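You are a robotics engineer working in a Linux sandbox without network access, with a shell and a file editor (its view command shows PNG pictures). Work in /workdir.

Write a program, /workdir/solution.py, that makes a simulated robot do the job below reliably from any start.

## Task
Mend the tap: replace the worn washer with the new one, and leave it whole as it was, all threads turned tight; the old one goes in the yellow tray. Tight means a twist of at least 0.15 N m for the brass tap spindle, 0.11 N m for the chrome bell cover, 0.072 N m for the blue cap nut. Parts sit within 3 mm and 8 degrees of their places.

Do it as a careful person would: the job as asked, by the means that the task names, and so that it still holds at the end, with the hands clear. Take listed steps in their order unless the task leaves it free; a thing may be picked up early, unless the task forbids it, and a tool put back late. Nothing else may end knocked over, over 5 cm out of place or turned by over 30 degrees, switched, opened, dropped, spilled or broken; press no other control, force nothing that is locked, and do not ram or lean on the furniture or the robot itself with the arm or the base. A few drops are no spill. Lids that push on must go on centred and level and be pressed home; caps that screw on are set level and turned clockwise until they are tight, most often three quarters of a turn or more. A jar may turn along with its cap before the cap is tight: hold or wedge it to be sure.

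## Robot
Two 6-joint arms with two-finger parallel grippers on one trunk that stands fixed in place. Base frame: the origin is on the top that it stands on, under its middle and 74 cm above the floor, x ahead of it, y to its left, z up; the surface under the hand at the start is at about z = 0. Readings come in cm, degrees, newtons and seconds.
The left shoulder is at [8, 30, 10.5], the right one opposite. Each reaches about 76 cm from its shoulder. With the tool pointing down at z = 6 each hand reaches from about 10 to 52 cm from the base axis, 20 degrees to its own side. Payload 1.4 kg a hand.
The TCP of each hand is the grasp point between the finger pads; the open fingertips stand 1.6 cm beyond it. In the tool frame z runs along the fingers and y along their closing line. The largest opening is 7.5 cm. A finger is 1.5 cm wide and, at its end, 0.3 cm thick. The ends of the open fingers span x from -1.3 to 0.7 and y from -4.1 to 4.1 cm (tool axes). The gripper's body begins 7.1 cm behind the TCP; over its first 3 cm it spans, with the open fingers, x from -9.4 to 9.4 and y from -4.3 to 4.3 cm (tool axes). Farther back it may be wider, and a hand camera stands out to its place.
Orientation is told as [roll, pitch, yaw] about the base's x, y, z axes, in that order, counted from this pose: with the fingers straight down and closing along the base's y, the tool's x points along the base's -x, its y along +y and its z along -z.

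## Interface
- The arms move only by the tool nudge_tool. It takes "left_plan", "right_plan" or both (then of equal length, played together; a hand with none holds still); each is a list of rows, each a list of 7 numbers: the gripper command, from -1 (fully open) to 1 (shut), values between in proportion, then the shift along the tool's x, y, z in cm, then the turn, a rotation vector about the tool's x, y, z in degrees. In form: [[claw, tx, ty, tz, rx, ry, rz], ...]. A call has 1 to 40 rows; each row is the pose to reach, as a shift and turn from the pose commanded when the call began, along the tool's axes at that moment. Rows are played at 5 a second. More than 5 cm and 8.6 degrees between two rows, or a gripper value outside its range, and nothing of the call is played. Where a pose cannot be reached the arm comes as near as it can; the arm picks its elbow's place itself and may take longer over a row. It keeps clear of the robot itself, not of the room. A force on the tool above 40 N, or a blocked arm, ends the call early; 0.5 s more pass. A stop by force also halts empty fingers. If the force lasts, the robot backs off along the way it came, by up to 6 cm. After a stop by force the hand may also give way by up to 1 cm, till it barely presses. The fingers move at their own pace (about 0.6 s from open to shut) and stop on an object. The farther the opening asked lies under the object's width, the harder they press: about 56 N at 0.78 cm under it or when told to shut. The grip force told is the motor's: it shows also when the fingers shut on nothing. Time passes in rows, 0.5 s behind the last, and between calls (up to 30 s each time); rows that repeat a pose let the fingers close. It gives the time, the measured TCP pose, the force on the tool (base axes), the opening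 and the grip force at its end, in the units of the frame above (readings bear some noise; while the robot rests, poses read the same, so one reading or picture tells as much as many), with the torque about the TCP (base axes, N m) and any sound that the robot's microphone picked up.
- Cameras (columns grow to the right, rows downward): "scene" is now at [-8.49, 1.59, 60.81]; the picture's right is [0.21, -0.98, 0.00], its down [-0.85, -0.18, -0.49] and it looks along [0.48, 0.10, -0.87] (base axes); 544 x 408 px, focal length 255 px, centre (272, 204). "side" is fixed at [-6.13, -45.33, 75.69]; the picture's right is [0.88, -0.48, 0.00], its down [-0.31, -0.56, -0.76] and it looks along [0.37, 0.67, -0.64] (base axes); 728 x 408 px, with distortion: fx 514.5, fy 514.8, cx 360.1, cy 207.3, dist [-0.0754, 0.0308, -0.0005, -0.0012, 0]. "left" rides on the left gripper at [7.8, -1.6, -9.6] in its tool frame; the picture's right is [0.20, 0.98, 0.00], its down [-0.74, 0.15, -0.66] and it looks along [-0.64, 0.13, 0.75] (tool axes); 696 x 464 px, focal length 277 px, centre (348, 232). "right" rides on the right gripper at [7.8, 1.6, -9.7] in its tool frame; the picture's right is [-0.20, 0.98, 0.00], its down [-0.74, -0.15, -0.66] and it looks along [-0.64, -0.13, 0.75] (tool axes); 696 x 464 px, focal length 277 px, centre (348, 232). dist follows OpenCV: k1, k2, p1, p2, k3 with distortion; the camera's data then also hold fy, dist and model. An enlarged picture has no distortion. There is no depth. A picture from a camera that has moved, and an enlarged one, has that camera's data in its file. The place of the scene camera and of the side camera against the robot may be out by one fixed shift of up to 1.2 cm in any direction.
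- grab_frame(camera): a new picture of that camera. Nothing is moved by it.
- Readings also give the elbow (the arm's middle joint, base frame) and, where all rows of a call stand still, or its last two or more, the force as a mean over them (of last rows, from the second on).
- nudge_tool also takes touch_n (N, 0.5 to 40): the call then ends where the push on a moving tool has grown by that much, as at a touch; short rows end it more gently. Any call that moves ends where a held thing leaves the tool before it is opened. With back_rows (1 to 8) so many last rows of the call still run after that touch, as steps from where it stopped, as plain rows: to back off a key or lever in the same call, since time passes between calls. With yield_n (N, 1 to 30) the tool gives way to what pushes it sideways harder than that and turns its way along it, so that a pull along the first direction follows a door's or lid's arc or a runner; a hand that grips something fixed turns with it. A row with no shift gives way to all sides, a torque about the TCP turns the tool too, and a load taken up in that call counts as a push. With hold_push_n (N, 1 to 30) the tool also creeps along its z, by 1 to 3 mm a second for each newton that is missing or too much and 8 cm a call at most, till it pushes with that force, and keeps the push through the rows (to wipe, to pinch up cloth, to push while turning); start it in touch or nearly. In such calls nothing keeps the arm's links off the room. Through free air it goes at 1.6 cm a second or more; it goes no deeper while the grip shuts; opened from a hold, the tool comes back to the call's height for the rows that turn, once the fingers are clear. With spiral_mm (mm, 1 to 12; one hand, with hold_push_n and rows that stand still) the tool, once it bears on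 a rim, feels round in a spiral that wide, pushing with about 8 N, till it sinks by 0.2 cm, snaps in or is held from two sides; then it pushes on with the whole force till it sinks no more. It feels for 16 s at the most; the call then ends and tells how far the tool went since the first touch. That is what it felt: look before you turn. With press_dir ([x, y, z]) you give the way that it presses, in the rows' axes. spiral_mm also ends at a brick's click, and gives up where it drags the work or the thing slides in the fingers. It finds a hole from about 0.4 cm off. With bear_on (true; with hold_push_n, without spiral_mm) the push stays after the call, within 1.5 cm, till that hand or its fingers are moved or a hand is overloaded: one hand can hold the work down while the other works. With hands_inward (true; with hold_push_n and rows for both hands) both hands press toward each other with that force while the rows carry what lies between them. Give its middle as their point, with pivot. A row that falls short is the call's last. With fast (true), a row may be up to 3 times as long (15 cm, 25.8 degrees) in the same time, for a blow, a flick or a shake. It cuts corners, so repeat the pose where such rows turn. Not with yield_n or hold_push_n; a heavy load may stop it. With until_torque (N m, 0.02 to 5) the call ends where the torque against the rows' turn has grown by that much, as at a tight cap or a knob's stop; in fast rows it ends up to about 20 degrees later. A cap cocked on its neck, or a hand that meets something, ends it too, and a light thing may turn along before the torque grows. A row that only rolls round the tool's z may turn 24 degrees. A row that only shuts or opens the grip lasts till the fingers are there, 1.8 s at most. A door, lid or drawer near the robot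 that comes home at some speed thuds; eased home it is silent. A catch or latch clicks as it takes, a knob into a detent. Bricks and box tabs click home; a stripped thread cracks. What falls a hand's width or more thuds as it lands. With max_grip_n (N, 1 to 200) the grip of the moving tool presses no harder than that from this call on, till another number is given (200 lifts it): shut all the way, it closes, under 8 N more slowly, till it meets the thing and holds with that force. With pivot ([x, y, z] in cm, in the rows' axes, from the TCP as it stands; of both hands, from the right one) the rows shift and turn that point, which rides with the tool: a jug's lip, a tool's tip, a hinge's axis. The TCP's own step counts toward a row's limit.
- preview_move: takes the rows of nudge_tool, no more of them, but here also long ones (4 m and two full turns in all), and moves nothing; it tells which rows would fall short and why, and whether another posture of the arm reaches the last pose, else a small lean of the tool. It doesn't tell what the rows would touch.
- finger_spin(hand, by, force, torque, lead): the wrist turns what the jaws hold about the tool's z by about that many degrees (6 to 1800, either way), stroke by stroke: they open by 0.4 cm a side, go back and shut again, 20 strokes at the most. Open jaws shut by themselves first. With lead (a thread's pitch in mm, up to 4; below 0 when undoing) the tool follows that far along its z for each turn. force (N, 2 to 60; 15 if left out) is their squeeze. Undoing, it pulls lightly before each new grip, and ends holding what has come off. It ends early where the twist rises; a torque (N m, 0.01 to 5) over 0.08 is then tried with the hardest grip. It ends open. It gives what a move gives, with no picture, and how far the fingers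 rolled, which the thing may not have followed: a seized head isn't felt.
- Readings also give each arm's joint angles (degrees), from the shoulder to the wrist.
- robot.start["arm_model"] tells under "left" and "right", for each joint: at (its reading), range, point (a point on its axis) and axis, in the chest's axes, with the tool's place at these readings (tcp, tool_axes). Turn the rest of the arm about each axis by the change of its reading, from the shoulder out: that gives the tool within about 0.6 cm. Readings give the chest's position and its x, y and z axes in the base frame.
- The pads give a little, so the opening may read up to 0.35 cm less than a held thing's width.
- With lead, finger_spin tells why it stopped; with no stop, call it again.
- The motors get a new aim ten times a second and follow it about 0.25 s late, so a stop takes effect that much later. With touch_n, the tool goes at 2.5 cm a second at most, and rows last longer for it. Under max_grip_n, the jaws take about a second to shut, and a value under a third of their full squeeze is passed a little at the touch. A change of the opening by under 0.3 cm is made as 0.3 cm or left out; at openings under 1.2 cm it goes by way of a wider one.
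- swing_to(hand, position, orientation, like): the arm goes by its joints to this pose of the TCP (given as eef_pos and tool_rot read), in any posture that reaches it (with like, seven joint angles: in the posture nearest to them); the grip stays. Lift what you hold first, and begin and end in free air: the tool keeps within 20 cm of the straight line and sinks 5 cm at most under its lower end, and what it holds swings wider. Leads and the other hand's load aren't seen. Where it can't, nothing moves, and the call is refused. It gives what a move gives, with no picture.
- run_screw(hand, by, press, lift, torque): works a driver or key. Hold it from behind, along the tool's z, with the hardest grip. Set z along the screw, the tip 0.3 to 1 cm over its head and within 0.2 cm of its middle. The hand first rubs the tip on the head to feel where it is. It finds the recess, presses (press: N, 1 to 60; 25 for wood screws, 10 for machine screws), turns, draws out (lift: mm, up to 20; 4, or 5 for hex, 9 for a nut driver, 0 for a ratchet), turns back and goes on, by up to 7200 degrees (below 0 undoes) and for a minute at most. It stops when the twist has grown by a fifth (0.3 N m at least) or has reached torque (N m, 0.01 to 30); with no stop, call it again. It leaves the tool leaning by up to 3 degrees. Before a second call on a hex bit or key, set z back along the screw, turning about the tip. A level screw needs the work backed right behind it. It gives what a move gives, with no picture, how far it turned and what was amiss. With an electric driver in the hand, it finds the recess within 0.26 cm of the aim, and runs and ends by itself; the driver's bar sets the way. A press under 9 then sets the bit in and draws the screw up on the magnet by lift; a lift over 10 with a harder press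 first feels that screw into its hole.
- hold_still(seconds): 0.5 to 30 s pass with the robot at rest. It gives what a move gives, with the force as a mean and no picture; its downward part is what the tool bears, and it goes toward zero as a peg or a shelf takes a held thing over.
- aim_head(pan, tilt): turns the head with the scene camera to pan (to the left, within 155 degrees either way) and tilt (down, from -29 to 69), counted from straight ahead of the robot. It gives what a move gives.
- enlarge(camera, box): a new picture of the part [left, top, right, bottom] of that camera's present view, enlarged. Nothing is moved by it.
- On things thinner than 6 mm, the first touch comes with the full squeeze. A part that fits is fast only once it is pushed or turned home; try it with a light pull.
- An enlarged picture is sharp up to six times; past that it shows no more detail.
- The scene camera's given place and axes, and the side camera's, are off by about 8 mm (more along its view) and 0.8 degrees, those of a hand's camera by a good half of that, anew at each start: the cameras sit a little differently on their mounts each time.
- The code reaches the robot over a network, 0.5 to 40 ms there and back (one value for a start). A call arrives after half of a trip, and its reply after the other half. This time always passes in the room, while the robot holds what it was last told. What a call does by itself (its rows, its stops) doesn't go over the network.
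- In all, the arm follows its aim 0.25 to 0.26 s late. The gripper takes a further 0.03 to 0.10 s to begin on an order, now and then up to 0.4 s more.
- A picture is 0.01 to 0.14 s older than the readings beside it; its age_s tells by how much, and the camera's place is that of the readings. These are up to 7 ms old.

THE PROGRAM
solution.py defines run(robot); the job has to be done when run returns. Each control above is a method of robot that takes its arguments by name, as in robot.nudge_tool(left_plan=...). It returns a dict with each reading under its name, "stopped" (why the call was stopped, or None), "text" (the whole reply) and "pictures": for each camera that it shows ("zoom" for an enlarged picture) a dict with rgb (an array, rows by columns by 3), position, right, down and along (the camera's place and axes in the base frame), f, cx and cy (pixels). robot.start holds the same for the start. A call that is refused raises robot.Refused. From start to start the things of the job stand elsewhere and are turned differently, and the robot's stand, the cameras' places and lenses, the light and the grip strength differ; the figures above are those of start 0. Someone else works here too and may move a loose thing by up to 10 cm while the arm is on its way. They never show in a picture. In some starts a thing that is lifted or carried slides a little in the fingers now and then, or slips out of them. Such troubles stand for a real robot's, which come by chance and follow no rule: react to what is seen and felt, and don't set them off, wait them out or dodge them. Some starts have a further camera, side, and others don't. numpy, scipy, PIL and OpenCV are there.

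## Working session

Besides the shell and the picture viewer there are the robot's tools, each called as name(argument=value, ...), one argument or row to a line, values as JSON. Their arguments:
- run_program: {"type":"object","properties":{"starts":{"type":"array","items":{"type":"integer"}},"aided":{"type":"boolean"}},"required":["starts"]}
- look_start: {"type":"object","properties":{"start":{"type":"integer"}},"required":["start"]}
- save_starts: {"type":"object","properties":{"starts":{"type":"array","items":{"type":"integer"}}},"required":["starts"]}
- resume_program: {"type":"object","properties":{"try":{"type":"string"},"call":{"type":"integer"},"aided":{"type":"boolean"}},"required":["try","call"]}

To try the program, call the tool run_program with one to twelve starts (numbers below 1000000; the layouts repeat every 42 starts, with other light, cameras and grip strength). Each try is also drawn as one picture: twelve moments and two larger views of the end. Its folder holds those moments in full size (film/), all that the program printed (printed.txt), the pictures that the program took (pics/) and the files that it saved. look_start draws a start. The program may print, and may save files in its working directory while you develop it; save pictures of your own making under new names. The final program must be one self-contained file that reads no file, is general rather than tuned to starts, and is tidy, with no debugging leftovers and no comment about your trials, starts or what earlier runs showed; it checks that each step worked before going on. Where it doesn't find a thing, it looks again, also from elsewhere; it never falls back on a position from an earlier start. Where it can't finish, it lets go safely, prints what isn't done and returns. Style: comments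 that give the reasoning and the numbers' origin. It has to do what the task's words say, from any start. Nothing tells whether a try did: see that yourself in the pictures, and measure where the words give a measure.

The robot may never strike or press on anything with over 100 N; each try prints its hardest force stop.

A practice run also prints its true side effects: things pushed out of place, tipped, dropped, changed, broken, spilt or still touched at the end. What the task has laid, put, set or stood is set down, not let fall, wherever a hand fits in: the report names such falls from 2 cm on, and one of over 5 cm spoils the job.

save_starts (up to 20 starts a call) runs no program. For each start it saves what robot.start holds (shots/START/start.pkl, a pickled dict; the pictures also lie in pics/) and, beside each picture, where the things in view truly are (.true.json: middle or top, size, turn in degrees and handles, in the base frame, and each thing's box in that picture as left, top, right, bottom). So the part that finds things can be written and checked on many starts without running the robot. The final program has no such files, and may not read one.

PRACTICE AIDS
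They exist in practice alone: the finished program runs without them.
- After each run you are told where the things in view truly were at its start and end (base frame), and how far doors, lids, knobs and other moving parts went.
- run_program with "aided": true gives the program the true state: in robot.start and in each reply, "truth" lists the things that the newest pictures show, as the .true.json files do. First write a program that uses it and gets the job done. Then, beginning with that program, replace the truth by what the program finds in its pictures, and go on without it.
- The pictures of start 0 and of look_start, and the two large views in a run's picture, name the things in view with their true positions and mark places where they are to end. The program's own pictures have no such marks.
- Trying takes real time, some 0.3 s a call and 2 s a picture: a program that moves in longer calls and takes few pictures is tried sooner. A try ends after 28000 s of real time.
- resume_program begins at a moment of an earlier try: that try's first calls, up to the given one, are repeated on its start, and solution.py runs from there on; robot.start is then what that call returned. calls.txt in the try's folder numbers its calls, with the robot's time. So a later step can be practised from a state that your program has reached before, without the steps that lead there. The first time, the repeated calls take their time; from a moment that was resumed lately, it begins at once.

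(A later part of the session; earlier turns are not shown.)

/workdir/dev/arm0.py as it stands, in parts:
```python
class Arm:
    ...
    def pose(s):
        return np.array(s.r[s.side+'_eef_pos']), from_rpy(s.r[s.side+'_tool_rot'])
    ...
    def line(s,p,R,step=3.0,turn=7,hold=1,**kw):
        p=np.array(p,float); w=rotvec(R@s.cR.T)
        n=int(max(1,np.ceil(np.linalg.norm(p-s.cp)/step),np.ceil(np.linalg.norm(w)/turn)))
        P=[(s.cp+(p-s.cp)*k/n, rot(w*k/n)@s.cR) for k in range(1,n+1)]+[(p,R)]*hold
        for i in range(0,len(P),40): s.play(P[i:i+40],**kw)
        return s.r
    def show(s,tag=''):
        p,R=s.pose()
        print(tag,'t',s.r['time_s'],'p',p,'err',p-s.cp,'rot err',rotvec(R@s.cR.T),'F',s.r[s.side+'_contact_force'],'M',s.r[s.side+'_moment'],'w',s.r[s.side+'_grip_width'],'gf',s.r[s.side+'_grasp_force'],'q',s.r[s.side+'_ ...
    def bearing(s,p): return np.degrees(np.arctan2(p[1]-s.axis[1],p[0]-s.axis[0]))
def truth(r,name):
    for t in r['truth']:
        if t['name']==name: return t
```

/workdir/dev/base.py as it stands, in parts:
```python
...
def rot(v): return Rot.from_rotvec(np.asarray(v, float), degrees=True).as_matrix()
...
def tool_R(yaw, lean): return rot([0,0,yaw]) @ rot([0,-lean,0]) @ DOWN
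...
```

run_program(
  starts=[7],
  aided=true,
)

```text
start 7: the program ran to its end; ended at 38 s after 49 calls; force stops 0; side effects: none; picture: runs/005_start7/film.png
truly, at the start (base frame, cm): tap in its holder middle [28.7, 16.3, 3.6], turned -95.0 degrees; new washer middle [30.8, 35.8, 2.2], turned -83.0 degrees; chrome cross handle middle [28.8, 16.3, 12.7], turned -95.0 degrees; chrome bell cover middle [28.8, 16.3, 8.6], turned -95.0 degrees; blue cap nut middle [28.8, 16.3, 14.2], turned -95.0 degrees; canilla scrap top [36.5, -9.2, 0.4], turned -104.0 degrees; grey parts tray middle [37.1, 41.5, 0.9], turned -83.0 degrees; yellow tray middle [36.5, -9.2, 0.9], turned -104.0 degrees; tap leaflet middle [62.8, 21.0, 13.3], turned -89.0 degrees
truly, at the end (base frame, cm): tap in its holder middle [28.7, 16.3, 3.6], turned -95.0 degrees; new washer middle [30.8, 35.8, 2.2], turned -83.0 degrees; chrome cross handle middle [28.8, 16.3, 12.7], turned -95.0 degrees; brass tap spindle middle [28.8, 16.3, 10.2], turned -95.0 degrees; chrome bell cover middle [28.8, 16.3, 8.6], turned -95.0 degrees; blue cap nut middle [28.8, 16.3, 14.2], turned -95.0 degrees; canilla scrap top [36.5, -9.2, 0.4], turned -104.0 degrees; yellow tray middle [36.5, -9.2, 0.9], turned -104.0 degrees; grey parts tray middle [37.1, 41.5, 0.9], turned -83.0 degrees; tap leaflet middle [62.8, 21.0, 13.3], turned -89.0 degrees
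] w 7.5 gf 0.1 q [30.9, -9.2, 0.0, 100.7, 68.5, 89.9, -0.2]
step 2 0.1 t 24.8 p [28.75 16.37 17.98] err [-0.05  0.07 -0.02] rot err [-0.13 -0.04 -0.13] F [1.0, 0.5, 1.2] M [0.03, 0.01, 0.0] w 7.5 gf 0.0 q [30.9, -9.2, 0.0, 100.4, 68.7, 89.9, -0.2]
step 2 0.1 t 25.4 p [28.75 16.36 17.97] err [-0.05  0.06 -0.13] rot err [-0.08  0.05 -0.13] F [-0.3, 0.3, 0.1] M [-0.04, -0.01, -0.02] w 7.5 gf 0.0 q [30.9, -9.2, 0.0, 100.4, 68.7, 89.9, -0.2]
step 2 -0.1 t 26.2 p [28.75 16.36 17.97] err [-0.05  0.06 -0.03] rot err [-0.08  0.05 -0.13] F [-0.1, -0.6, -0.2] M [-0.02, 0.0, 0.0] w 7.5 gf 0.1 q [30.9, -9.2, 0.0, 100.4, 68.7, 89.9, -0.2]
step 2 -0.1 t 26.9 p [28.75 16.36 17.97] err [-0.05  0.06  0.07] rot err [-0.13 -0.04 -0.13] F [1.0, -0.4, 1.0] M [-0.01, 0.04, -0.02] w 7.5 gf 0.0 q [30.9, -9.2, 0.0, 100.4, 68.7, 89.9, -0.2]
step 2 -0.1 t 27.6 p [28.79 16.4  17.86] err [-0.01  0.1   0.06] rot err [-0.13 -0.04 -0.03] F [1.1, -1.2, 2.4] M [-0.03, 0.04, 0.01] w 7.5 gf 0.0 q [30.8, -9.2, 0.0, 100.6, 68.4, 89.8, -0.2]
step 2 -0.1 t 28.3 p [28.77 16.38 17.67] err [-0.03  0.08 -0.03] rot err [-0.03  0.13 -0.13] F [0.8, -0.2, 0.7] M [-0.01, 0.02, 0.01] w 7.5 gf 0.1 q [30.9, -9.2, 0.0, 101.1, 68.2, 89.9, -0.2]
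step 2 -0.1 t 29.0 p [28.77 16.38 17.67] err [-0.03  0.08  0.07] rot err [-0.03  0.13 -0.13] F [0.3, 0.2, 0.7] M [-0.01, 0.03, 0.0] w 7.5 gf 0.1 q [30.9, -9.2, 0.0, 101.0, 68.2, 89.9, -0.2]
step 2 -0.1 t 29.7 p [28.83 16.38 17.55] err [0.03 0.08 0.05] rot err [-0.08  0.05 -0.03] F [-1.3, 0.4, 0.6] M [0.02, 0.05, 0.05] w 7.5 gf 0.1 q [30.7, -9.2, 0.0, 101.3, 67.8, 89.8, -0.2]
yaw t 31.6 p [28.74 16.33 17.4 ] err [-0.06  0.03 -0.1 ] rot err [-0.13 -0.24  0.37] F [-0.7, 0.2, -1.0] M [-0.04, -0.03, 0.03] w 7.5 gf 0.1 q [28.7, -7.4, 0.0, 99.8, 72.2, 76.8, -40.2]
yaw t 34.8 p [28.85 16.33 17.47] err [ 0.05  0.03 -0.03] rot err [-0.19 -0.03 -0.17] F [1.3, 0.2, 1.7] M [-0.01, 0.08, -0.05] w 7.5 gf 0.1 q [33.1, -7.1, 0.0, 99.4, 72.4, 103.1, 40.2]
lean t 36.9 p [23.56 19.51 19.97] err [-0.1   0.12 -0.03] rot err [ 0.07 -0.16  0.24] F [-1.8, -1.2, -2.0] M [-0.02, -0.02, 0.07] w 7.5 gf 0.0 q [31.0, -44.1, 0.0, 123.1, 55.9, 90.2, 0.1]
lean t 38.0 p [22.93 19.84 13.7 ] err [ 0.13 -0.07  3.7 ] rot err [ 0.12 -0.07  0.04] F [1.1, -0.7, 0.9] M [-0.01, 0.04, 0.05] w 7.5 gf 0.1 q [31.2, -50.8, 0.0, 139.3, 46.5, 90.3, 0.1]
left hand would fall short: row 1 (row 1: joint 4 at its end (1 is at the shoulder); short by 12.7 cm and 0.0 degrees; no clear posture reaches the last pose from here)
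```

```bash
cd /workdir; cut -c1-210 runs/005_start7/printed.txt | head -62; ls runs/005_start7/pics | grep png
```

```text
up t 1.4 p [39.7  29.69 18.76] err [0.03 0.03 0.07] rot err [-0.19  0.4  -0.17] F [1.6, 0.3, 1.5] M [-0.02, 0.04, 0.01] w 7.5 gf 0.1 q [0.5, 7.3, 0.0, 82.3, 70.8, 90.0, 0.4]
time_s: 1.4
left_eef_pos: [39.7, 29.69, 18.76]
left_tool_rot: [-0.2, -19.6, -0.1]
left_contact_force: [1.6, 0.3, 1.5]
left_moment: [-0.02, 0.04, 0.01]
left_grip_width: 7.5
left_grasp_force: 0.1
left_joint angles: [0.5, 7.3, 0.0, 82.3, 70.8, 90.0, 0.4]
left_elbow: [11.31, 30.0, 36.7]
right_eef_pos: [39.78, -29.59, 12.2]
right_tool_rot: [0.3, 1.2, 0.1]
right_contact_force: [0.3, 0.2, 0.1]
right_moment: [0.0, -0.02, 0.02]
right_grip_width: 7.5
right_grasp_force: 0.1
right_joint angles: [0.5, 25.9, 0.0, 73.6, 81.7, 89.7, 0.4]
right_elbow: [19.49, -29.91, 34.29]
left joints allow a turn about the tool's z of: [120.0, -120.0]
chest position: [-0.01, -0.0, 10.5]
chest axes: [[1.0, 0.0, 0.0], [0.0, 1.0, 0.0], [0.0, 0.0, 1.0]]
head pan, tilt: [16.2, 61.7]
dict_keys(['stopped', 'text', 'time_s', 'left_eef_pos', 'left_tool_rot', 'left_contact_force', 'left_moment', 'left_grip_width', 'left_grasp_force', 'left_joint angles', 'left_elbow', 'right_eef_pos', 'right_to
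over t 3.3 p [28.99 16.3  19.79] err [ 0.19  0.   -0.21] rot err [-0.34 -0.03 -0.1 ] F [-0.2, 0.1, 0.8] M [0.06, 0.03, -0.05] w 7.5 gf 0.1 q [30.6, -7.8, 0.0, 94.9, 72.6, 89.6, -0.4]
over t 4.2 p [28.93 16.29 17.35] err [ 0.13 -0.01 -0.15] rot err [-0.24  0.15 -0.1 ] F [1.0, -0.7, 1.0] M [0.02, 0.04, 0.0] w 7.5 gf 0.1 q [30.7, -8.9, 0.0, 101.6, 67.4, 89.6, -0.3]
taken dict_keys(['stopped', 'text', 'taken', 'truth', 'pictures'])
step 0 0.1 t 4.9 p [28.96 16.33 17.35] err [ 0.06  0.03 -0.15] rot err [-0.19  0.23 -0.  ] F [-0.7, 0.5, -0.5] M [0.02, -0.02, -0.01] w 7.5 gf 0.1 q [30.6, -8.9, 0.0, 101.6, 67.4, 89.6, -0.3]
step 0 0.1 t 5.6 p [28.98 16.3  17.35] err [-0.02  0.   -0.15] rot err [-0.24  0.15 -0.1 ] F [-0.2, 0.1, 0.2] M [0.02, 0.01, -0.02] w 7.5 gf 0.2 q [30.6, -8.9, 0.0, 101.6, 67.3, 89.6, -0.3]
step 0 0.1 t 6.3 p [28.99 16.27 17.37] err [-0.11 -0.03 -0.13] rot err [-0.24  0.15 -0.1 ] F [-0.9, 1.5, -1.0] M [-0.01, -0.03, 0.0] w 7.5 gf 0.1 q [30.7, -8.9, 0.0, 101.5, 67.3, 89.6, -0.3]
step 0 0.1 t 7.0 p [28.99 16.27 17.37] err [-0.21 -0.03 -0.13] rot err [-0.24  0.15 -0.1 ] F [-0.6, 1.3, 0.4] M [-0.01, 0.01, -0.01] w 7.5 gf 0.1 q [30.7, -8.9, 0.0, 101.5, 67.3, 89.6, -0.3]
step 0 0.1 t 7.7 p [29.1  16.26 17.39] err [-0.2  -0.04 -0.11] rot err [-0.29  0.06 -0.  ] F [-0.9, 0.1, -0.9] M [0.0, 0.0, 0.01] w 7.5 gf 0.1 q [30.6, -8.7, 0.0, 101.3, 67.3, 89.6, -0.3]
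step 0 0.1 t 8.4 p [29.19 16.24 17.41] err [-0.21 -0.06 -0.09] rot err [-0.29  0.06 -0.  ] F [-1.4, 0.8, -2.1] M [-0.03, -0.04, 0.03] w 7.5 gf 0.1 q [30.5, -8.5, 0.0, 101.1, 67.3, 89.6, -0.4]
step 0 -0.1 t 9.1 p [29.15 16.22 17.41] err [-0.15 -0.08 -0.09] rot err [-0.29  0.06 -0.  ] F [0.6, 0.1, 0.3] M [-0.02, 0.02, 0.0] w 7.5 gf 0.0 q [30.6, -8.5, 0.0, 101.1, 67.3, 89.6, -0.3]
step 0 -0.1 t 9.8 p [29.16 16.24 17.42] err [-0.04 -0.06 -0.08] rot err [-0.29  0.06 -0.  ] F [0.6, -0.7, 0.1] M [-0.02, -0.03, 0.01] w 7.5 gf 0.0 q [30.5, -8.5, 0.0, 101.1, 67.3, 89.6, -0.4]
step 0 -0.1 t 10.6 p [29.15 16.22 17.47] err [ 0.05 -0.08 -0.03] rot err [-0.34 -0.03 -0.1 ] F [1.1, -0.3, -0.6] M [0.0, 0.0, -0.01] w 7.5 gf 0.0 q [30.6, -8.6, 0.0, 101.1, 67.4, 89.6, -0.3]
step 0 -0.1 t 11.2 p [29.05 16.25 17.51] err [ 0.05 -0.05  0.01] rot err [-0.34 -0.03 -0.1 ] F [1.6, -0.5, 1.4] M [-0.03, -0.02, 0.0] w 7.5 gf 0.0 q [30.6, -8.8, 0.0, 101.1, 67.5, 89.6, -0.3]
step 0 -0.1 t 12.1 p [28.97 16.27 17.56] err [ 0.07 -0.03  0.06] rot err [-0.32 -0.16 -0.17] F [-0.7, 1.2, -1.5] M [-0.01, -0.01, -0.04] w 7.5 gf 0.1 q [30.7, -9.1, 0.0, 101.3, 67.5, 89.7, -0.3]
step 0 -0.1 t 12.8 p [28.85 16.28 17.56] err [ 0.05 -0.02  0.06] rot err [-0.13 -0.04 -0.13] F [0.9, -1.1, 0.3] M [-0.01, 0.0, -0.02] w 7.5 gf 0.1 q [30.9, -9.1, 0.0, 101.3, 67.7, 89.9, -0.1]
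step 1 0.1 t 13.5 p [28.86 16.28 17.56] err [ 0.06 -0.12  0.06] rot err [-0.13 -0.04 -0.13] F [-0.3, 0.4, 0.4] M [0.01, 0.02, -0.01] w 7.5 gf 0.1 q [30.9, -9.1, 0.0, 101.3, 67.7, 89.8, -0.2]
step 1 0.1 t 14.2 p [28.91 16.36 17.58] err [ 0.11 -0.14  0.08] rot err [-0.18 -0.12  0.07] F [0.0, 0.3, -0.2] M [0.0, -0.05, 0.02] w 7.5 gf 0.1 q [30.7, -9.1, 0.0, 101.3, 67.7, 89.8, -0.2]
step 1 0.1 t 14.9 p [28.88 16.44 17.61] err [ 0.08 -0.16  0.11] rot err [-0.18 -0.12 -0.03] F [0.9, -0.7, 0.3] M [-0.02, -0.03, 0.0] w 7.5 gf 0.0 q [30.6, -9.3, 0.0, 101.4, 67.7, 89.8, -0.3]
step 1 0.1 t 15.6 p [28.89 16.61 17.54] err [ 0.09 -0.09  0.04] rot err [-0.  -0.   0.1] F [0.4, -0.6, -0.2] M [0.01, -0.02, 0.01] w 7.5 gf 0.0 q [30.3, -9.4, 0.0, 101.5, 67.8, 89.8, -0.6]
step 1 0.1 t 16.3 p [28.85 16.73 17.43] err [ 0.05 -0.07 -0.07] rot err [0.18 0.12 0.13] F [-0.7, -0.4, 0.3] M [0.02, 0.01, 0.01] w 7.5 gf 0.0 q [30.2, -9.4, 0.0, 101.8, 67.8, 89.8, -0.7]
step 1 0.1 t 17.0 p [28.82 16.91 17.43] err [ 0.02  0.01 -0.07] rot err [0.13 0.04 0.03] F [-0.1, -0.9, 0.0] M [0.03, 0.0, 0.05] w 7.5 gf 0.1 q [29.9, -9.7, 0.0, 102.0, 67.8, 89.8, -1.0]
step 1 -0.1 t 17.7 p [28.81 16.88 17.42] err [ 0.01  0.08 -0.08] rot err [0.26 0.07 0.07] F [0.9, -1.4, -0.5] M [0.03, 0.0, 0.01] w 7.5 gf 0.1 q [30.0, -9.7, 0.0, 102.0, 67.8, 89.8, -1.0]
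step 1 -0.1 t 18.4 p [28.77 16.8  17.43] err [-0.03  0.1  -0.07] rot err [ 0.13  0.04 -0.07] F [0.3, -0.3, 0.5] M [-0.01, 0.03, -0.01] w 7.5 gf 0.1 q [30.2, -9.7, 0.0, 102.0, 67.8, 89.8, -0.9]
step 1 -0.1 t 19.1 p [28.76 16.78 17.43] err [-0.04  0.18 -0.07] rot err [ 0.13  0.04 -0.07] F [0.5, 0.7, 0.0] M [0.01, -0.02, 0.01] w 7.5 gf 0.1 q [30.2, -9.6, 0.0, 102.0, 67.8, 89.8, -0.9]
step 1 -0.1 t 19.8 p [28.71 16.66 17.43] err [-0.09  0.16 -0.07] rot err [ 0.18  0.12 -0.07] F [-0.8, 1.6, -1.5] M [0.0, -0.02, -0.05] w 7.5 gf 0.1 q [30.5, -9.6, 0.0, 102.0, 67.8, 89.9, -0.6]
step 1 -0.1 t 20.5 p [28.72 16.45 17.38] err [-0.08  0.05 -0.12] rot err [ 0.15  0.26 -0.1 ] F [0.3, 0.7, 0.7] M [0.01, 0.04, -0.02] w 7.5 gf 0.1 q [30.8, -9.3, 0.0, 101.8, 67.8, 89.9, -0.2]
step 1 -0.1 t 21.2 p [28.74 16.34 17.39] err [-0.06  0.04 -0.11] rot err [ 0.07  0.31 -0.13] F [-0.3, 0.3, -0.6] M [-0.01, 0.02, 0.02] w 7.5 gf 0.1 q [30.9, -9.2, 0.0, 101.7, 67.7, 89.9, -0.2]
step 2 0.1 t 21.9 p [28.78 16.35 17.5 ] err [-0.02  0.05 -0.1 ] rot err [-0.03  0.13 -0.13] F [-0.7, -0.4, -0.3] M [0.01, -0.02, 0.0] w 7.5 gf 0.1 q [30.9, -9.2, 0.0, 101.4, 67.8, 89.9, -0.2]
step 2 0.1 t 22.6 p [28.77 16.34 17.59] err [-0.03  0.04 -0.11] rot err [-0.08  0.05 -0.13] F [-0.8, 0.6, -0.8] M [0.01, -0.01, 0.0] w 7.5 gf 0.1 q [30.9, -9.2, 0.0, 101.2, 68.0, 89.9, -0.2]
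step 2 0.1 t 23.3 p [28.78 16.34 17.7 ] err [-0.02  0.04 -0.1 ] rot err [-0.08  0.05 -0.13] F [0.2, 0.6, -1.6] M [-0.02, -0.02, -0.01] w 7.5 gf 0.0 q [30.9, -9.2, 0.0, 101.0, 68.2, 89.9, -0.2]
step 2 0.1 t 24.0 p [28.76 16.36 17.82] err [-0.04  0.06 -0.08] rot err [-0.08  0.05 -0.13] F [0.0, 0.3, -1.6] M [-0.06, 0.01, -0.03] w 7.5 gf 0.1 q [30.9, -9.2, 0.0, 100.7, 68.5, 89.9, -0.2]
step 2 0.1 t 24.8 p [28.75 16.37 17.98] err [-0.05  0.07 -0.02] rot err [-0.13 -0.04 -0.13] F [1.0, 0.5, 1.2] M [0.03, 0.01, 0.0] w 7.5 gf 0.0 q [30.9, -9.2, 0.0, 100.4, 68.7, 89.9, -0.2]
step 2 0.1 t 25.4 p [28.75 16.36 17.97] err [-0.05  0.06 -0.13] rot err [-0.08  0.05 -0.13] F [-0.3, 0.3, 0.1] M [-0.04, -0.01, -0.02] w 7.5 gf 0.0 q [30.9, -9.2, 0.0, 100.4, 68.7, 89.9, -0.2]
step 2 -0.1 t 26.2 p [28.75 16.36 17.97] err [-0.05  0.06 -0.03] rot err [-0.08  0.05 -0.13] F [-0.1, -0.6, -0.2] M [-0.02, 0.0, 0.0] w 7.5 gf 0.1 q [30.9, -9.2, 0.0, 100.4, 68.7, 89.9, -0.2]
step 2 -0.1 t 26.9 p [28.75 16.36 17.97] err [-0.05  0.06  0.07] rot err [-0.13 -0.04 -0.13] F [1.0, -0.4, 1.0] M [-0.01, 0.04, -0.02] w 7.5 gf 0.0 q [30.9, -9.2, 0.0, 100.4, 68.7, 89.9, -0.2]
step 2 -0.1 t 27.6 p [28.79 16.4  17.86] err [-0.01  0.1   0.06] rot err [-0.13 -0.04 -0.03] F [1.1, -1.2, 2.4] M [-0.03, 0.04, 0.01] w 7.5 gf 0.0 q [30.8, -9.2, 0.0, 100.6, 68.4, 89.8, -0.2]
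step 2 -0.1 t 28.3 p [28.77 16.38 17.67] err [-0.03  0.08 -0.03] rot err [-0.03  0.13 -0.13] F [0.8, -0.2, 0.7] M [-0.01, 0.02, 0.01] w 7.5 gf 0.1 q [30.9, -9.2, 0.0, 101.1, 68.2, 89.9, -0.2]
step 2 -0.1 t 29.0 p [28.77 16.38 17.67] err [-0.03  0.08  0.07] rot err [-0.03  0.13 -0.13] F [0.3, 0.2, 0.7] M [-0.01, 0.03, 0.0] w 7.5 gf 0.1 q [30.9, -9.2, 0.0, 101.0, 68.2, 89.9, -0.2]
step 2 -0.1 t 29.7 p [28.83 16.38 17.55] err [0.03 0.08 0.05] rot err [-0.08  0.05 -0.03] F [-1.3, 0.4, 0.6] M [0.02, 0.05, 0.05] w 7.5 gf 0.1 q [30.7, -9.2, 0.0, 101.3, 67.8, 89.8, -0.2]
000_left.png
000_right.png
000_scene.png
000_side.png
003_left.png
005_left.png
048_left.png
051_left.png
054_left.png
```

```bash
cd /workdir; cat > dev/mont.py <<'E'
import sys,cv2,numpy as np
def mont(ims,cols,out,scale=1.0):
    ims=[cv2.imread(i) if isinstance(i,str) else i for i in ims]
    h=max(i.shape[0] for i in ims); w=max(i.shape[1] for i in ims)
    ims=[cv2.copyMakeBorder(i,0,h-i.shape[0],0,w-i.shape[1],cv2.BORDER_CONSTANT) for i in ims]
    while len(ims)%cols: ims.append(np.zeros_like(ims[0]))
    im=np.vstack([np.hstack(ims[i:i+cols]) for i in range(0,len(ims),cols)])
    if scale!=1: im=cv2.resize(im,None,fx=scale,fy=scale,interpolation=cv2.INTER_AREA if scale<1 else cv2.INTER_CUBIC)
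    cv2.imwrite(out,im)
if __name__=='__main__':
    mont(sys.argv[3:],int(sys.argv[1]),'/workdir/v/a.png',float(sys.argv[2]))
E
python3 dev/mont.py 2 1 runs/005_start7/pics/{005,048,051,054}_left.png
```

```text
(no output)
```

View /workdir/v/a.png

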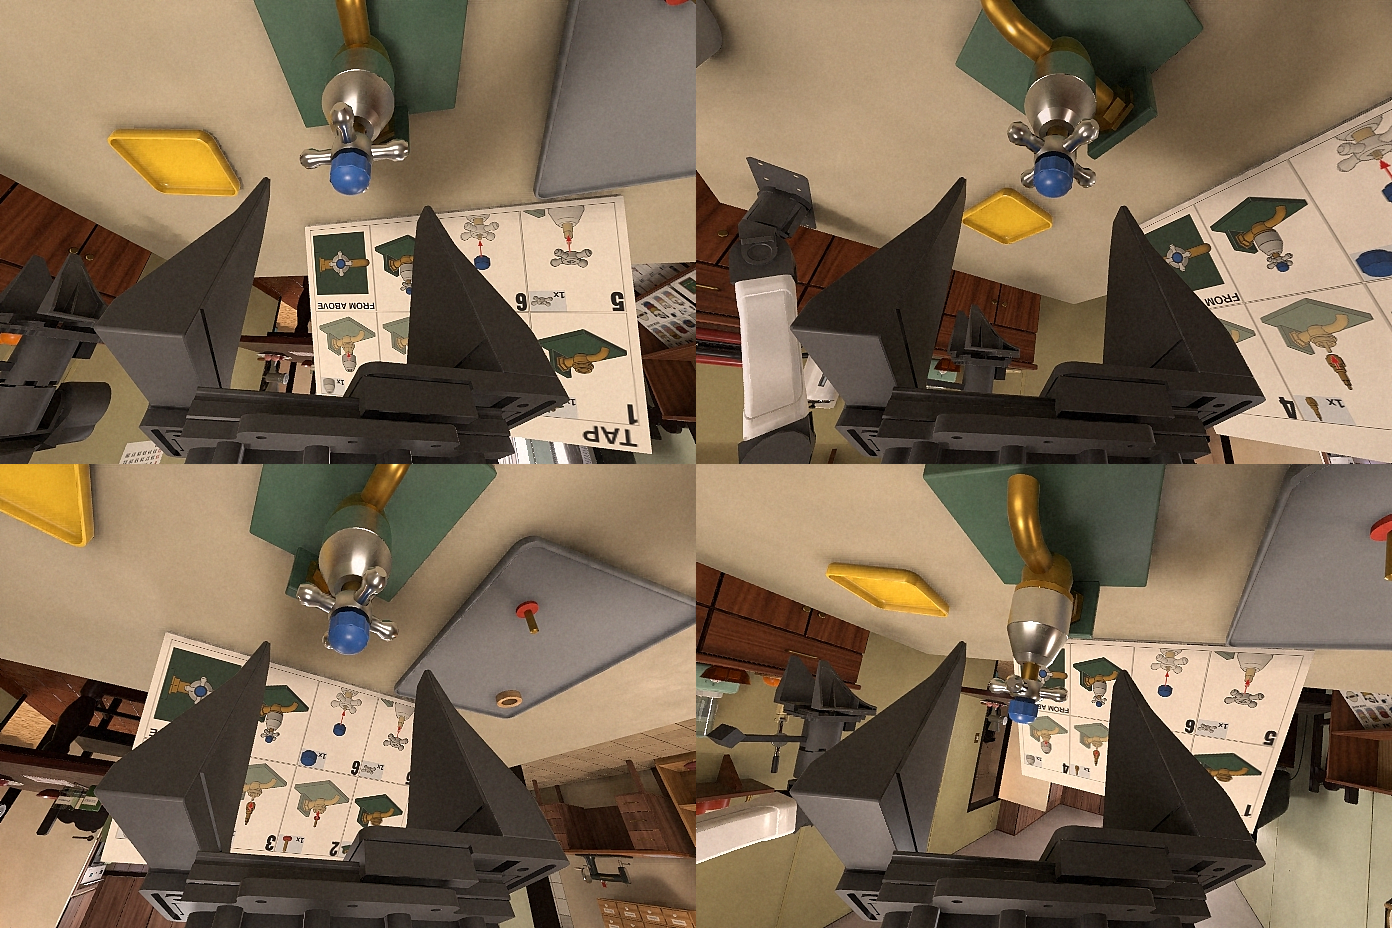

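```bash
cd /workdir; cat > dev/ov.py <<'E'
from base import *
from mont import mont
def load(f):
    d=json.load(open(f+'.json')); d={k:np.array(v) if isinstance(v,list) else v for k,v in d.items()}
    d['rgb']=cv2.imread(f+'.png')[:,:,::-1].copy(); return d
def proj(d,P):
    X=(np.atleast_2d(P)-d['position'])@np.array([d['right'],d['down'],d['along']]).T
    return X[:,:2]/X[:,2:]*d['f']+[d['cx'],d['cy']]
def poly(im,uv,c=(0,0,255),closed=True):
    cv2.polylines(im,[np.round(uv*16).astype(np.int32)],closed,c,1,cv2.LINE_AA,4)
def circ(r,z): 
    a=np.linspace(0,2*np.pi,60); return np.c_[r*np.cos(a),r*np.sin(a),a*0+z]
if __name__=='__main__':
    ims=[]
    for n in ('005','048','051','054'):
        d=load(f'../runs/005_start7/pics/{n}_left'); im=d['rgb'][:,:,::-1].copy()
        c=np.array([28.8,16.3,0]); R=rot([0,0,-95])
        for r,z in ((1.05,14.3),(2.2,8.6),(2.2,6.2)): poly(im,proj(d,circ(r,z)+c))
        poly(im,proj(d,np.array([[-7,-6.5,1],[7,-6.5,1],[7,6.5,1],[-7,6.5,1]])@R.T+c))
        poly(im,proj(d,np.array([[-6,-5,1.8],[6,-5,1.8],[6,5,1.8],[-6,5,1.8]])@rot([0,0,-104]).T+[36.5,-9.2,0]))
        poly(im,proj(d,np.array([[-11,-13,1.7],[11,-13,1.7],[11,13,1.7],[-11,13,1.7]])@rot([0,0,-83]).T+[37.1,41.5,0]))
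        ims.append(im[:300])
    mont(ims,2,'../v/a.png')
E
cd dev; python3 ov.py
```

```text
(no output)
```

View /workdir/v/a.png

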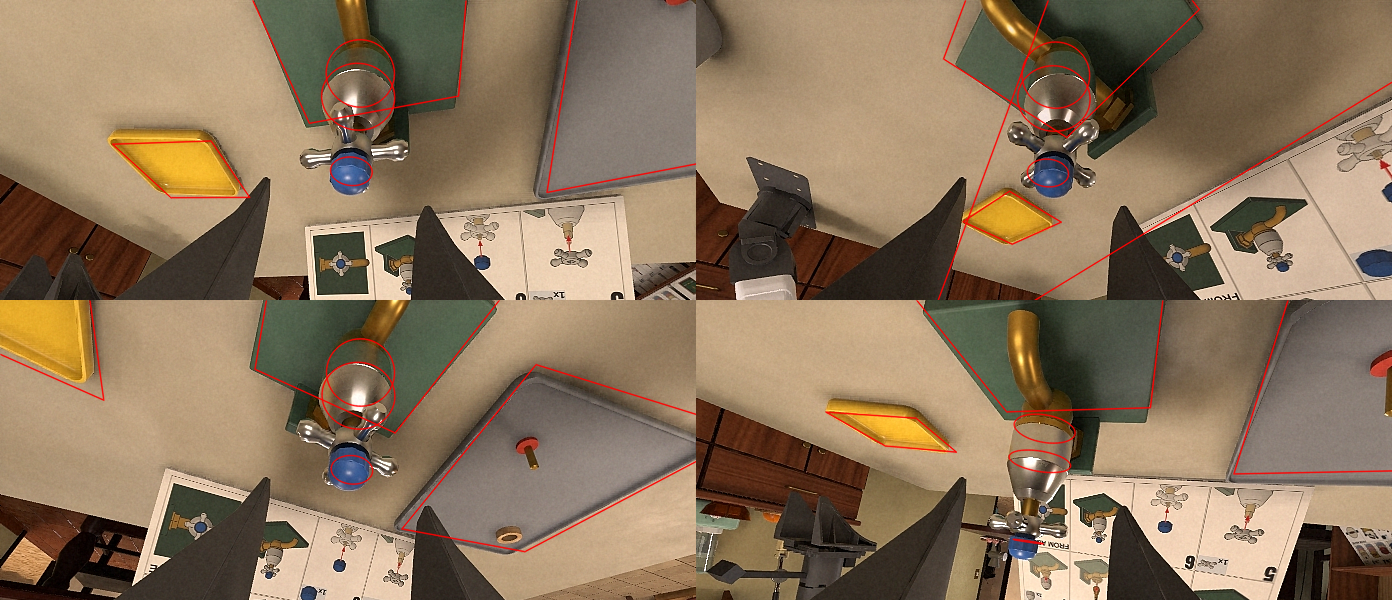

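```bash
cd /workdir; cat >> dev/arm0.py <<'E'
def proj(d,P):
    X=(np.atleast_2d(P)-d['position'])@np.array([d['right'],d['down'],d['along']]).T
    return X[:,:2]/X[:,2:]*d['f']+[d['cx'],d['cy']]
def zoom(robot,cam,d,P,half):
    uv=proj(d,P)[0]; h=half*d['f']/((np.array(P)-d['position'])@d['along']); H,W=d['rgb'].shape[:2]
    box=[uv[0]-h*W/H,uv[1]-h,uv[0]+h*W/H,uv[1]+h]
    box=[int(np.clip(b,0,m)) for b,m in zip(box,(W,H,W,H))]
    r=robot.enlarge(camera=cam,box=box); print('zoom',box,r['text'],r['pictures']['zoom']['f']); return r
def tshow(r,*names):
    for t in r.get('truth',[]):
        if any(n in t['name'] for n in names): print('   T',t['name'],t.get('centre'),t.get('size'),'yaw',t.get('yaw'),'tilt',t.get('tilt'),t.get('foot_top_z'))
def unit(deg): return np.array([np.cos(np.radians(deg)),np.sin(np.radians(deg)),0])
def brief(r): return ' | '.join(l for l in r['text'].split('\n') if not any(k in l for k in ('right_','chest','head pan','elbow','joint')))
E
cat > dev/e2.py <<'E'
def run(robot):
    L=Arm(robot,'left'); Rr=Arm(robot,'right')
    c=np.array(truth(robot.start,'blue cap nut')['centre']); c[2]=0
    Z=np.array([0,0,1.0])
    y=L.bearing(c); yr=Rr.bearing(c)
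    Rr.line(c-16*unit(yr)+17*Z,tool_R(yr,62)); Rr.show('obs')
    d=robot.grab_frame(camera='right')['pictures']['right']
    zoom(robot,'right',d,c+8*Z,8.5)
    zoom(robot,'right',d,c+12*Z,4)
    L.line(L.cp+[0,0,7],tool_R(0,20))
    L.line(c+18*Z,tool_R(y,10))
    L.line(c+17.3*Z,tool_R(y,0)); L.show('over')
    L.line(c+15.3*Z,tool_R(y,0),claw=-0.2); L.show('down')
    zoom(robot,'right',d,c+15*Z,4)
    L.line(L.cp,L.cR,claw=1,hold=5,max_grip_n=20); L.show('grip')
    robot.grab_frame(camera='left')
    r=zoom(robot,'right',d,c+15*Z,4); tshow(r,'cap','holder','handle')
    for k in range(12):
        L.line(L.cp,rot([0,0,8])@L.cR,hold=0); L.show('turn')
    r=zoom(robot,'right',d,c+15*Z,4); tshow(r,'cap','holder','handle')
    for k in range(4):
        L.r=robot.finger_spin(hand='left',by=-180,force=20,lead=-1.0); print(brief(L.r)); L.cp,L.cR=L.pose()
        r=zoom(robot,'right',d,c+15*Z,4); tshow(r,'cap','holder','handle')
E
cat dev/base.py dev/arm0.py dev/e2.py > solution.py
```

```text
(no output)
```

run_program(
  starts=[7],
  aided=true,
)

```text
start 7: the program ran to its end; ended at 165 s after 33 calls; force stops 0; side effects: none; picture: runs/006_start7/film.png
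truly, at the start (base frame, cm): tap in its holder middle [28.7, 16.3, 3.6], turned -95.0 degrees; new washer middle [30.8, 35.8, 2.2], turned -83.0 degrees; chrome cross handle middle [28.8, 16.3, 12.7], turned -95.0 degrees; chrome bell cover middle [28.8, 16.3, 8.6], turned -95.0 degrees; blue cap nut middle [28.8, 16.3, 14.2], turned -95.0 degrees; canilla scrap top [36.5, -9.2, 0.4], turned -104.0 degrees; grey parts tray middle [37.1, 41.5, 0.9], turned -83.0 degrees; yellow tray middle [36.5, -9.2, 0.9], turned -104.0 degrees; tap leaflet middle [62.8, 21.0, 13.3], turned -89.0 degrees
truly, at the end (base frame, cm): tap in its holder middle [28.7, 16.3, 3.6], turned -95.0 degrees; new washer middle [30.8, 35.8, 2.2], turned -83.0 degrees; chrome cross handle middle [28.8, 16.3, 12.9], turned 69.0 degrees; brass tap spindle middle [28.8, 16.3, 10.4], turned 63.0 degrees; chrome bell cover middle [28.8, 16.3, 8.6], turned -95.0 degrees; blue cap nut middle [28.8, 16.3, 14.4], turned 163.0 degrees; canilla scrap top [36.5, -9.2, 0.4], turned -104.0 degrees; yellow tray middle [36.5, -9.2, 0.9], turned -104.0 degrees; grey parts tray middle [37.1, 41.5, 0.9], turned -83.0 degrees; tap leaflet middle [62.8, 21.0, 13.3], turned -89.0 degrees
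13.3, 15.1]
time_s: 83.2 | left_eef_pos: [28.93, 16.32, 13.41] | left_tool_rot: [0.4, 0.4, 72.7] | left_contact_force: [1.0, -0.3, 0.3] | left_mean force: [0.68, -0.29, 0.59] | left_moment: [-0.03, -0.01, 0.01] | left_grip_width: 7.5 | left_grasp_force: 0.1 | fingers rolled: -45.0 | strokes: 2
zoom [297, 126, 418, 207] 5.73 times; it has an f, cx and cy of its own 1585.5
   T tap in its holder [28.7, 16.3, 3.6] [14.0, 13.3, 7.1] yaw -95.0 tilt 0 [0.0, 7.1]
   T chrome cross handle [28.8, 16.3, 12.7] [5.8, 5.8, 1.2] yaw -99.0 tilt 0 [12.1, 13.3]
   T blue cap nut [28.8, 16.3, 14.2] [2.1, 2.1, 1.8] yaw 5.0 tilt 0 [13.3, 15.1]
time_s: 111.8 | left_eef_pos: [28.68, 15.74, 13.33] | left_tool_rot: [2.4, 0.5, 70.5] | left_contact_force: [-0.9, 0.7, -0.2] | left_mean force: [-0.96, 0.43, -0.56] | left_moment: [0.02, -0.01, 0.0] | left_grip_width: 7.2 | left_grasp_force: 0.1 | fingers rolled: -180.0 | strokes: 3
zoom [297, 126, 418, 207] 5.73 times; it has an f, cx and cy of its own 1585.5
   T tap in its holder [28.7, 16.3, 3.6] [14.0, 13.3, 7.1] yaw -95.0 tilt 0 [0.0, 7.1]
   T chrome cross handle [28.8, 16.3, 12.8] [5.8, 5.8, 1.2] yaw 76.0 tilt 0 [12.2, 13.4]
   T blue cap nut [28.8, 16.3, 14.3] [2.1, 2.1, 1.8] yaw 171.0 tilt 0 [13.4, 15.1]
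time_s: 145.0 | left_eef_pos: [28.66, 15.93, 13.44] | left_tool_rot: [2.9, 0.4, 69.3] | left_contact_force: [0.0, 1.1, 0.1] | left_mean force: [-0.9, 0.39, -0.43] | left_moment: [-0.01, 0.02, 0.0] | left_grip_width: 7.5 | left_grasp_force: 0.1 | fingers rolled: -180.0 | strokes: 3
zoom [297, 126, 418, 207] 5.73 times; it has an f, cx and cy of its own 1585.5
   T tap in its holder [28.7, 16.3, 3.6] [14.0, 13.3, 7.1] yaw -95.0 tilt 0 [0.0, 7.1]
   T chrome cross handle [28.8, 16.3, 12.9] [5.8, 5.8, 1.2] yaw -109.0 tilt 0 [12.3, 13.5]
   T blue cap nut [28.8, 16.3, 14.3] [2.1, 2.1, 1.8] yaw -14.0 tilt 0 [13.5, 15.2]
time_s: 164.8 | left_eef_pos: [28.78, 16.35, 13.53] | left_tool_rot: [3.7, -0.3, 68.2] | left_contact_force: [-1.2, 0.1, 0.4] | left_mean force: [-0.94, 0.38, -0.44] | left_moment: [0.0, 0.02, 0.02] | left_grip_width: 7.22 | left_grasp_force: 0.0 | fingers rolled: -180.0 | strokes: 2
zoom [297, 126, 418, 207] 5.73 times; it has an f, cx and cy of its own 1585.5
   T tap in its holder [28.7, 16.3, 3.6] [14.0, 13.3, 7.1] yaw -95.0 tilt 0 [0.0, 7.1]
   T chrome cross handle [28.8, 16.3, 12.9] [5.8, 5.8, 1.2] yaw 69.0 tilt 0 [12.3, 13.5]
   T blue cap nut [28.8, 16.3, 14.4] [2.1, 2.1, 1.8] yaw 163.0 tilt 0 [13.5, 15.3]
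```

```bash
cd /workdir; cut -c1-230 runs/006_start7/printed.txt | grep -v holder | head -32; ls runs/006_start7/pics | grep png | tr '\n' ' '; python3 dev/mont.py 2 1 $(ls runs/006_start7/pics/*zoom.png | head -6)
```

```text
obs t 3.4 p [21.76  2.06 17.53] err [0.03 0.11 0.53] rot err [ 0.33  0.2  -0.06] F [0.6, -0.3, 0.6] M [0.0, 0.04, 0.02] w 7.5 gf 0.0 q [63.7, -23.8, 0.0, 132.1, 9.5, 89.8, 0.3]
zoom [208, 1, 480, 182] 2.56 times; it has an f, cx and cy of its own 708.2
zoom [290, 94, 414, 177] 5.59 times; it has an f, cx and cy of its own 1547.3
over t 7.7 p [28.72 16.39 17.24] err [-0.08  0.09 -0.06] rot err [-0.27 -0.07 -0.1 ] F [0.3, 0.4, 0.3] M [-0.03, 0.0, -0.01] w 7.5 gf 0.0 q [30.9, 8.7, 0.0, 84.3, 86.8, 89.8, -0.2]
down t 8.6 p [28.87 16.15 15.46] err [ 0.07 -0.15  0.16] rot err [-0.09  0.05 -0.1 ] F [0.5, -0.1, 0.9] M [0.02, 0.02, -0.02] w 4.5 gf 0.2 q [31.1, 8.9, 0.0, 88.2, 82.9, 89.9, 0.0]
zoom [297, 126, 418, 207] 5.73 times; it has an f, cx and cy of its own 1585.5
grip t 12.1 p [28.82 16.19 15.24] err [ 0.02 -0.11 -0.06] rot err [0.05 0.09 0.  ] F [-0.3, 0.9, 0.0] M [-0.04, 0.01, 0.01] w 1.9 gf 18.0 q [31.2, 8.9, 0.0, 88.8, 82.5, 90.0, 0.2]
zoom [297, 126, 418, 207] 5.73 times; it has an f, cx and cy of its own 1585.5
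   T chrome cross handle [28.8, 16.3, 12.7] [5.8, 5.8, 1.2] yaw -95.0 tilt 0 [12.1, 13.3]
   T blue cap nut [28.8, 16.3, 14.2] [2.1, 2.1, 1.8] yaw -95.0 tilt 0 [13.3, 15.1]
turn t 13.1 p [28.82 16.25 15.25] err [ 0.02 -0.05 -0.05] rot err [-0.01  0.22 -0.9 ] F [0.7, -0.9, 0.9] M [-0.04, -0.02, -0.11] w 1.9 gf 17.3 q [30.0, 8.7, 0.0, 88.9, 82.5, 89.9, 6.2]
turn t 14.0 p [28.8  16.24 15.25] err [ 0.   -0.06 -0.05] rot err [ 0.03  0.1  -0.6 ] F [2.5, -0.9, 2.2] M [0.02, 0.04, -0.07] w 1.91 gf 17.4 q [28.9, 8.3, 0.0, 89.4, 82.3, 89.9, 13.3]
turn t 14.9 p [28.75 16.21 15.24] err [-0.05 -0.09 -0.06] rot err [ 0.03  0.2  -0.8 ] F [1.2, 0.8, 0.0] M [-0.16, 0.01, -0.06] w 1.9 gf 17.5 q [27.9, 8.0, 0.0, 89.8, 82.4, 89.9, 20.1]
turn t 15.8 p [28.76 16.24 15.24] err [-0.04 -0.06 -0.06] rot err [-0.1  0.2 -1.1] F [3.2, -1.6, 1.8] M [-0.07, 0.06, -0.03] w 1.91 gf 17.5 q [26.8, 7.4, 0.0, 90.5, 82.2, 89.9, 26.7]
turn t 16.7 p [28.72 16.24 15.24] err [-0.08 -0.06 -0.06] rot err [ 0.02  0.51 -0.7 ] F [3.3, -2.7, 0.5] M [-0.13, -0.02, -0.05] w 1.91 gf 17.6 q [25.7, 7.0, 0.0, 91.1, 82.4, 89.8, 34.0]
turn t 17.6 p [28.71 16.21 15.24] err [-0.09 -0.09 -0.06] rot err [-0.14  0.48 -0.5 ] F [1.1, -0.4, 0.3] M [-0.08, 0.04, -0.03] w 1.91 gf 17.3 q [24.8, 6.0, 0.0, 92.1, 82.2, 89.7, 41.3]
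turn t 18.5 p [28.7  16.19 15.24] err [-0.1  -0.11 -0.06] rot err [-0.17  0.36 -0.8 ] F [1.0, -0.4, -0.5] M [-0.15, -0.06, -0.08] w 1.91 gf 17.2 q [24.0, 5.0, 0.0, 93.2, 82.1, 89.7, 48.2]
turn t 19.4 p [28.67 16.16 15.26] err [-0.13 -0.14 -0.04] rot err [-0.35  0.37 -0.7 ] F [2.6, -1.8, 1.1] M [0.03, 0.01, -0.05] w 1.91 gf 18.5 q [23.2, 3.8, 0.0, 94.5, 81.9, 89.6, 55.5]
turn t 20.4 p [28.64 16.11 15.22] err [-0.16 -0.19 -0.08] rot err [-0.18  0.37 -0.8 ] F [-1.7, 1.8, -1.0] M [-0.25, -0.13, -0.08] w 1.91 gf 17.3 q [22.8, 2.7, 0.0, 95.7, 81.8, 89.7, 63.1]
turn t 21.3 p [28.67 16.09 15.23] err [-0.13 -0.21 -0.07] rot err [ 0.04  0.5  -0.8 ] F [0.6, -0.1, 0.8] M [-0.13, -0.13, -0.04] w 1.91 gf 17.3 q [22.5, 1.7, 0.0, 96.6, 82.1, 89.8, 70.6]
turn t 22.2 p [28.68 16.08 15.24] err [-0.12 -0.22 -0.06] rot err [-0.31  0.08 -0.6 ] F [1.3, -1.2, 1.7] M [0.11, 0.11, 0.0] w 1.91 gf 18.0 q [22.0, 0.0, 0.0, 98.4, 81.5, 89.7, 78.4]
turn t 23.1 p [28.7  16.07 15.26] err [-0.1  -0.23 -0.04] rot err [-0.46  0.44 -1.  ] F [-0.2, -1.6, 1.1] M [-0.01, 0.02, -0.06] w 1.91 gf 17.3 q [21.7, -1.0, 0.0, 99.4, 81.8, 89.4, 85.7]
zoom [297, 126, 418, 207] 5.73 times; it has an f, cx and cy of its own 1585.5
   T chrome cross handle [28.8, 16.3, 12.7] [5.8, 5.8, 1.2] yaw -95.0 tilt 0 [12.1, 13.3]
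   T blue cap nut [28.8, 16.3, 14.2] [2.1, 2.1, 1.8] yaw 0.0 tilt 0 [13.3, 15.1]
time_s: 83.2 | left_eef_pos: [28.93, 16.32, 13.41] | left_tool_rot: [0.4, 0.4, 72.7] | left_contact_force: [1.0, -0.3, 0.3] | left_mean force: [0.68, -0.29, 0.59] | left_moment: [-0.03, -0.01, 0.01] | left_grip_width: 7.5 | left_g
zoom [297, 126, 418, 207] 5.73 times; it has an f, cx and cy of its own 1585.5
   T chrome cross handle [28.8, 16.3, 12.7] [5.8, 5.8, 1.2] yaw -99.0 tilt 0 [12.1, 13.3]
   T blue cap nut [28.8, 16.3, 14.2] [2.1, 2.1, 1.8] yaw 5.0 tilt 0 [13.3, 15.1]
time_s: 111.8 | left_eef_pos: [28.68, 15.74, 13.33] | left_tool_rot: [2.4, 0.5, 70.5] | left_contact_force: [-0.9, 0.7, -0.2] | left_mean force: [-0.96, 0.43, -0.56] | left_moment: [0.02, -0.01, 0.0] | left_grip_width: 7.2 | left_
zoom [297, 126, 418, 207] 5.73 times; it has an f, cx and cy of its own 1585.5
   T chrome cross handle [28.8, 16.3, 12.8] [5.8, 5.8, 1.2] yaw 76.0 tilt 0 [12.2, 13.4]
000_left.png 000_right.png 000_scene.png 000_side.png 002_right.png 003_zoom.png 004_zoom.png 010_zoom.png 013_left.png 014_zoom.png 029_zoom.png 032_zoom.png 035_zoom.png 038_zoom.png 041_zoom.png 
```

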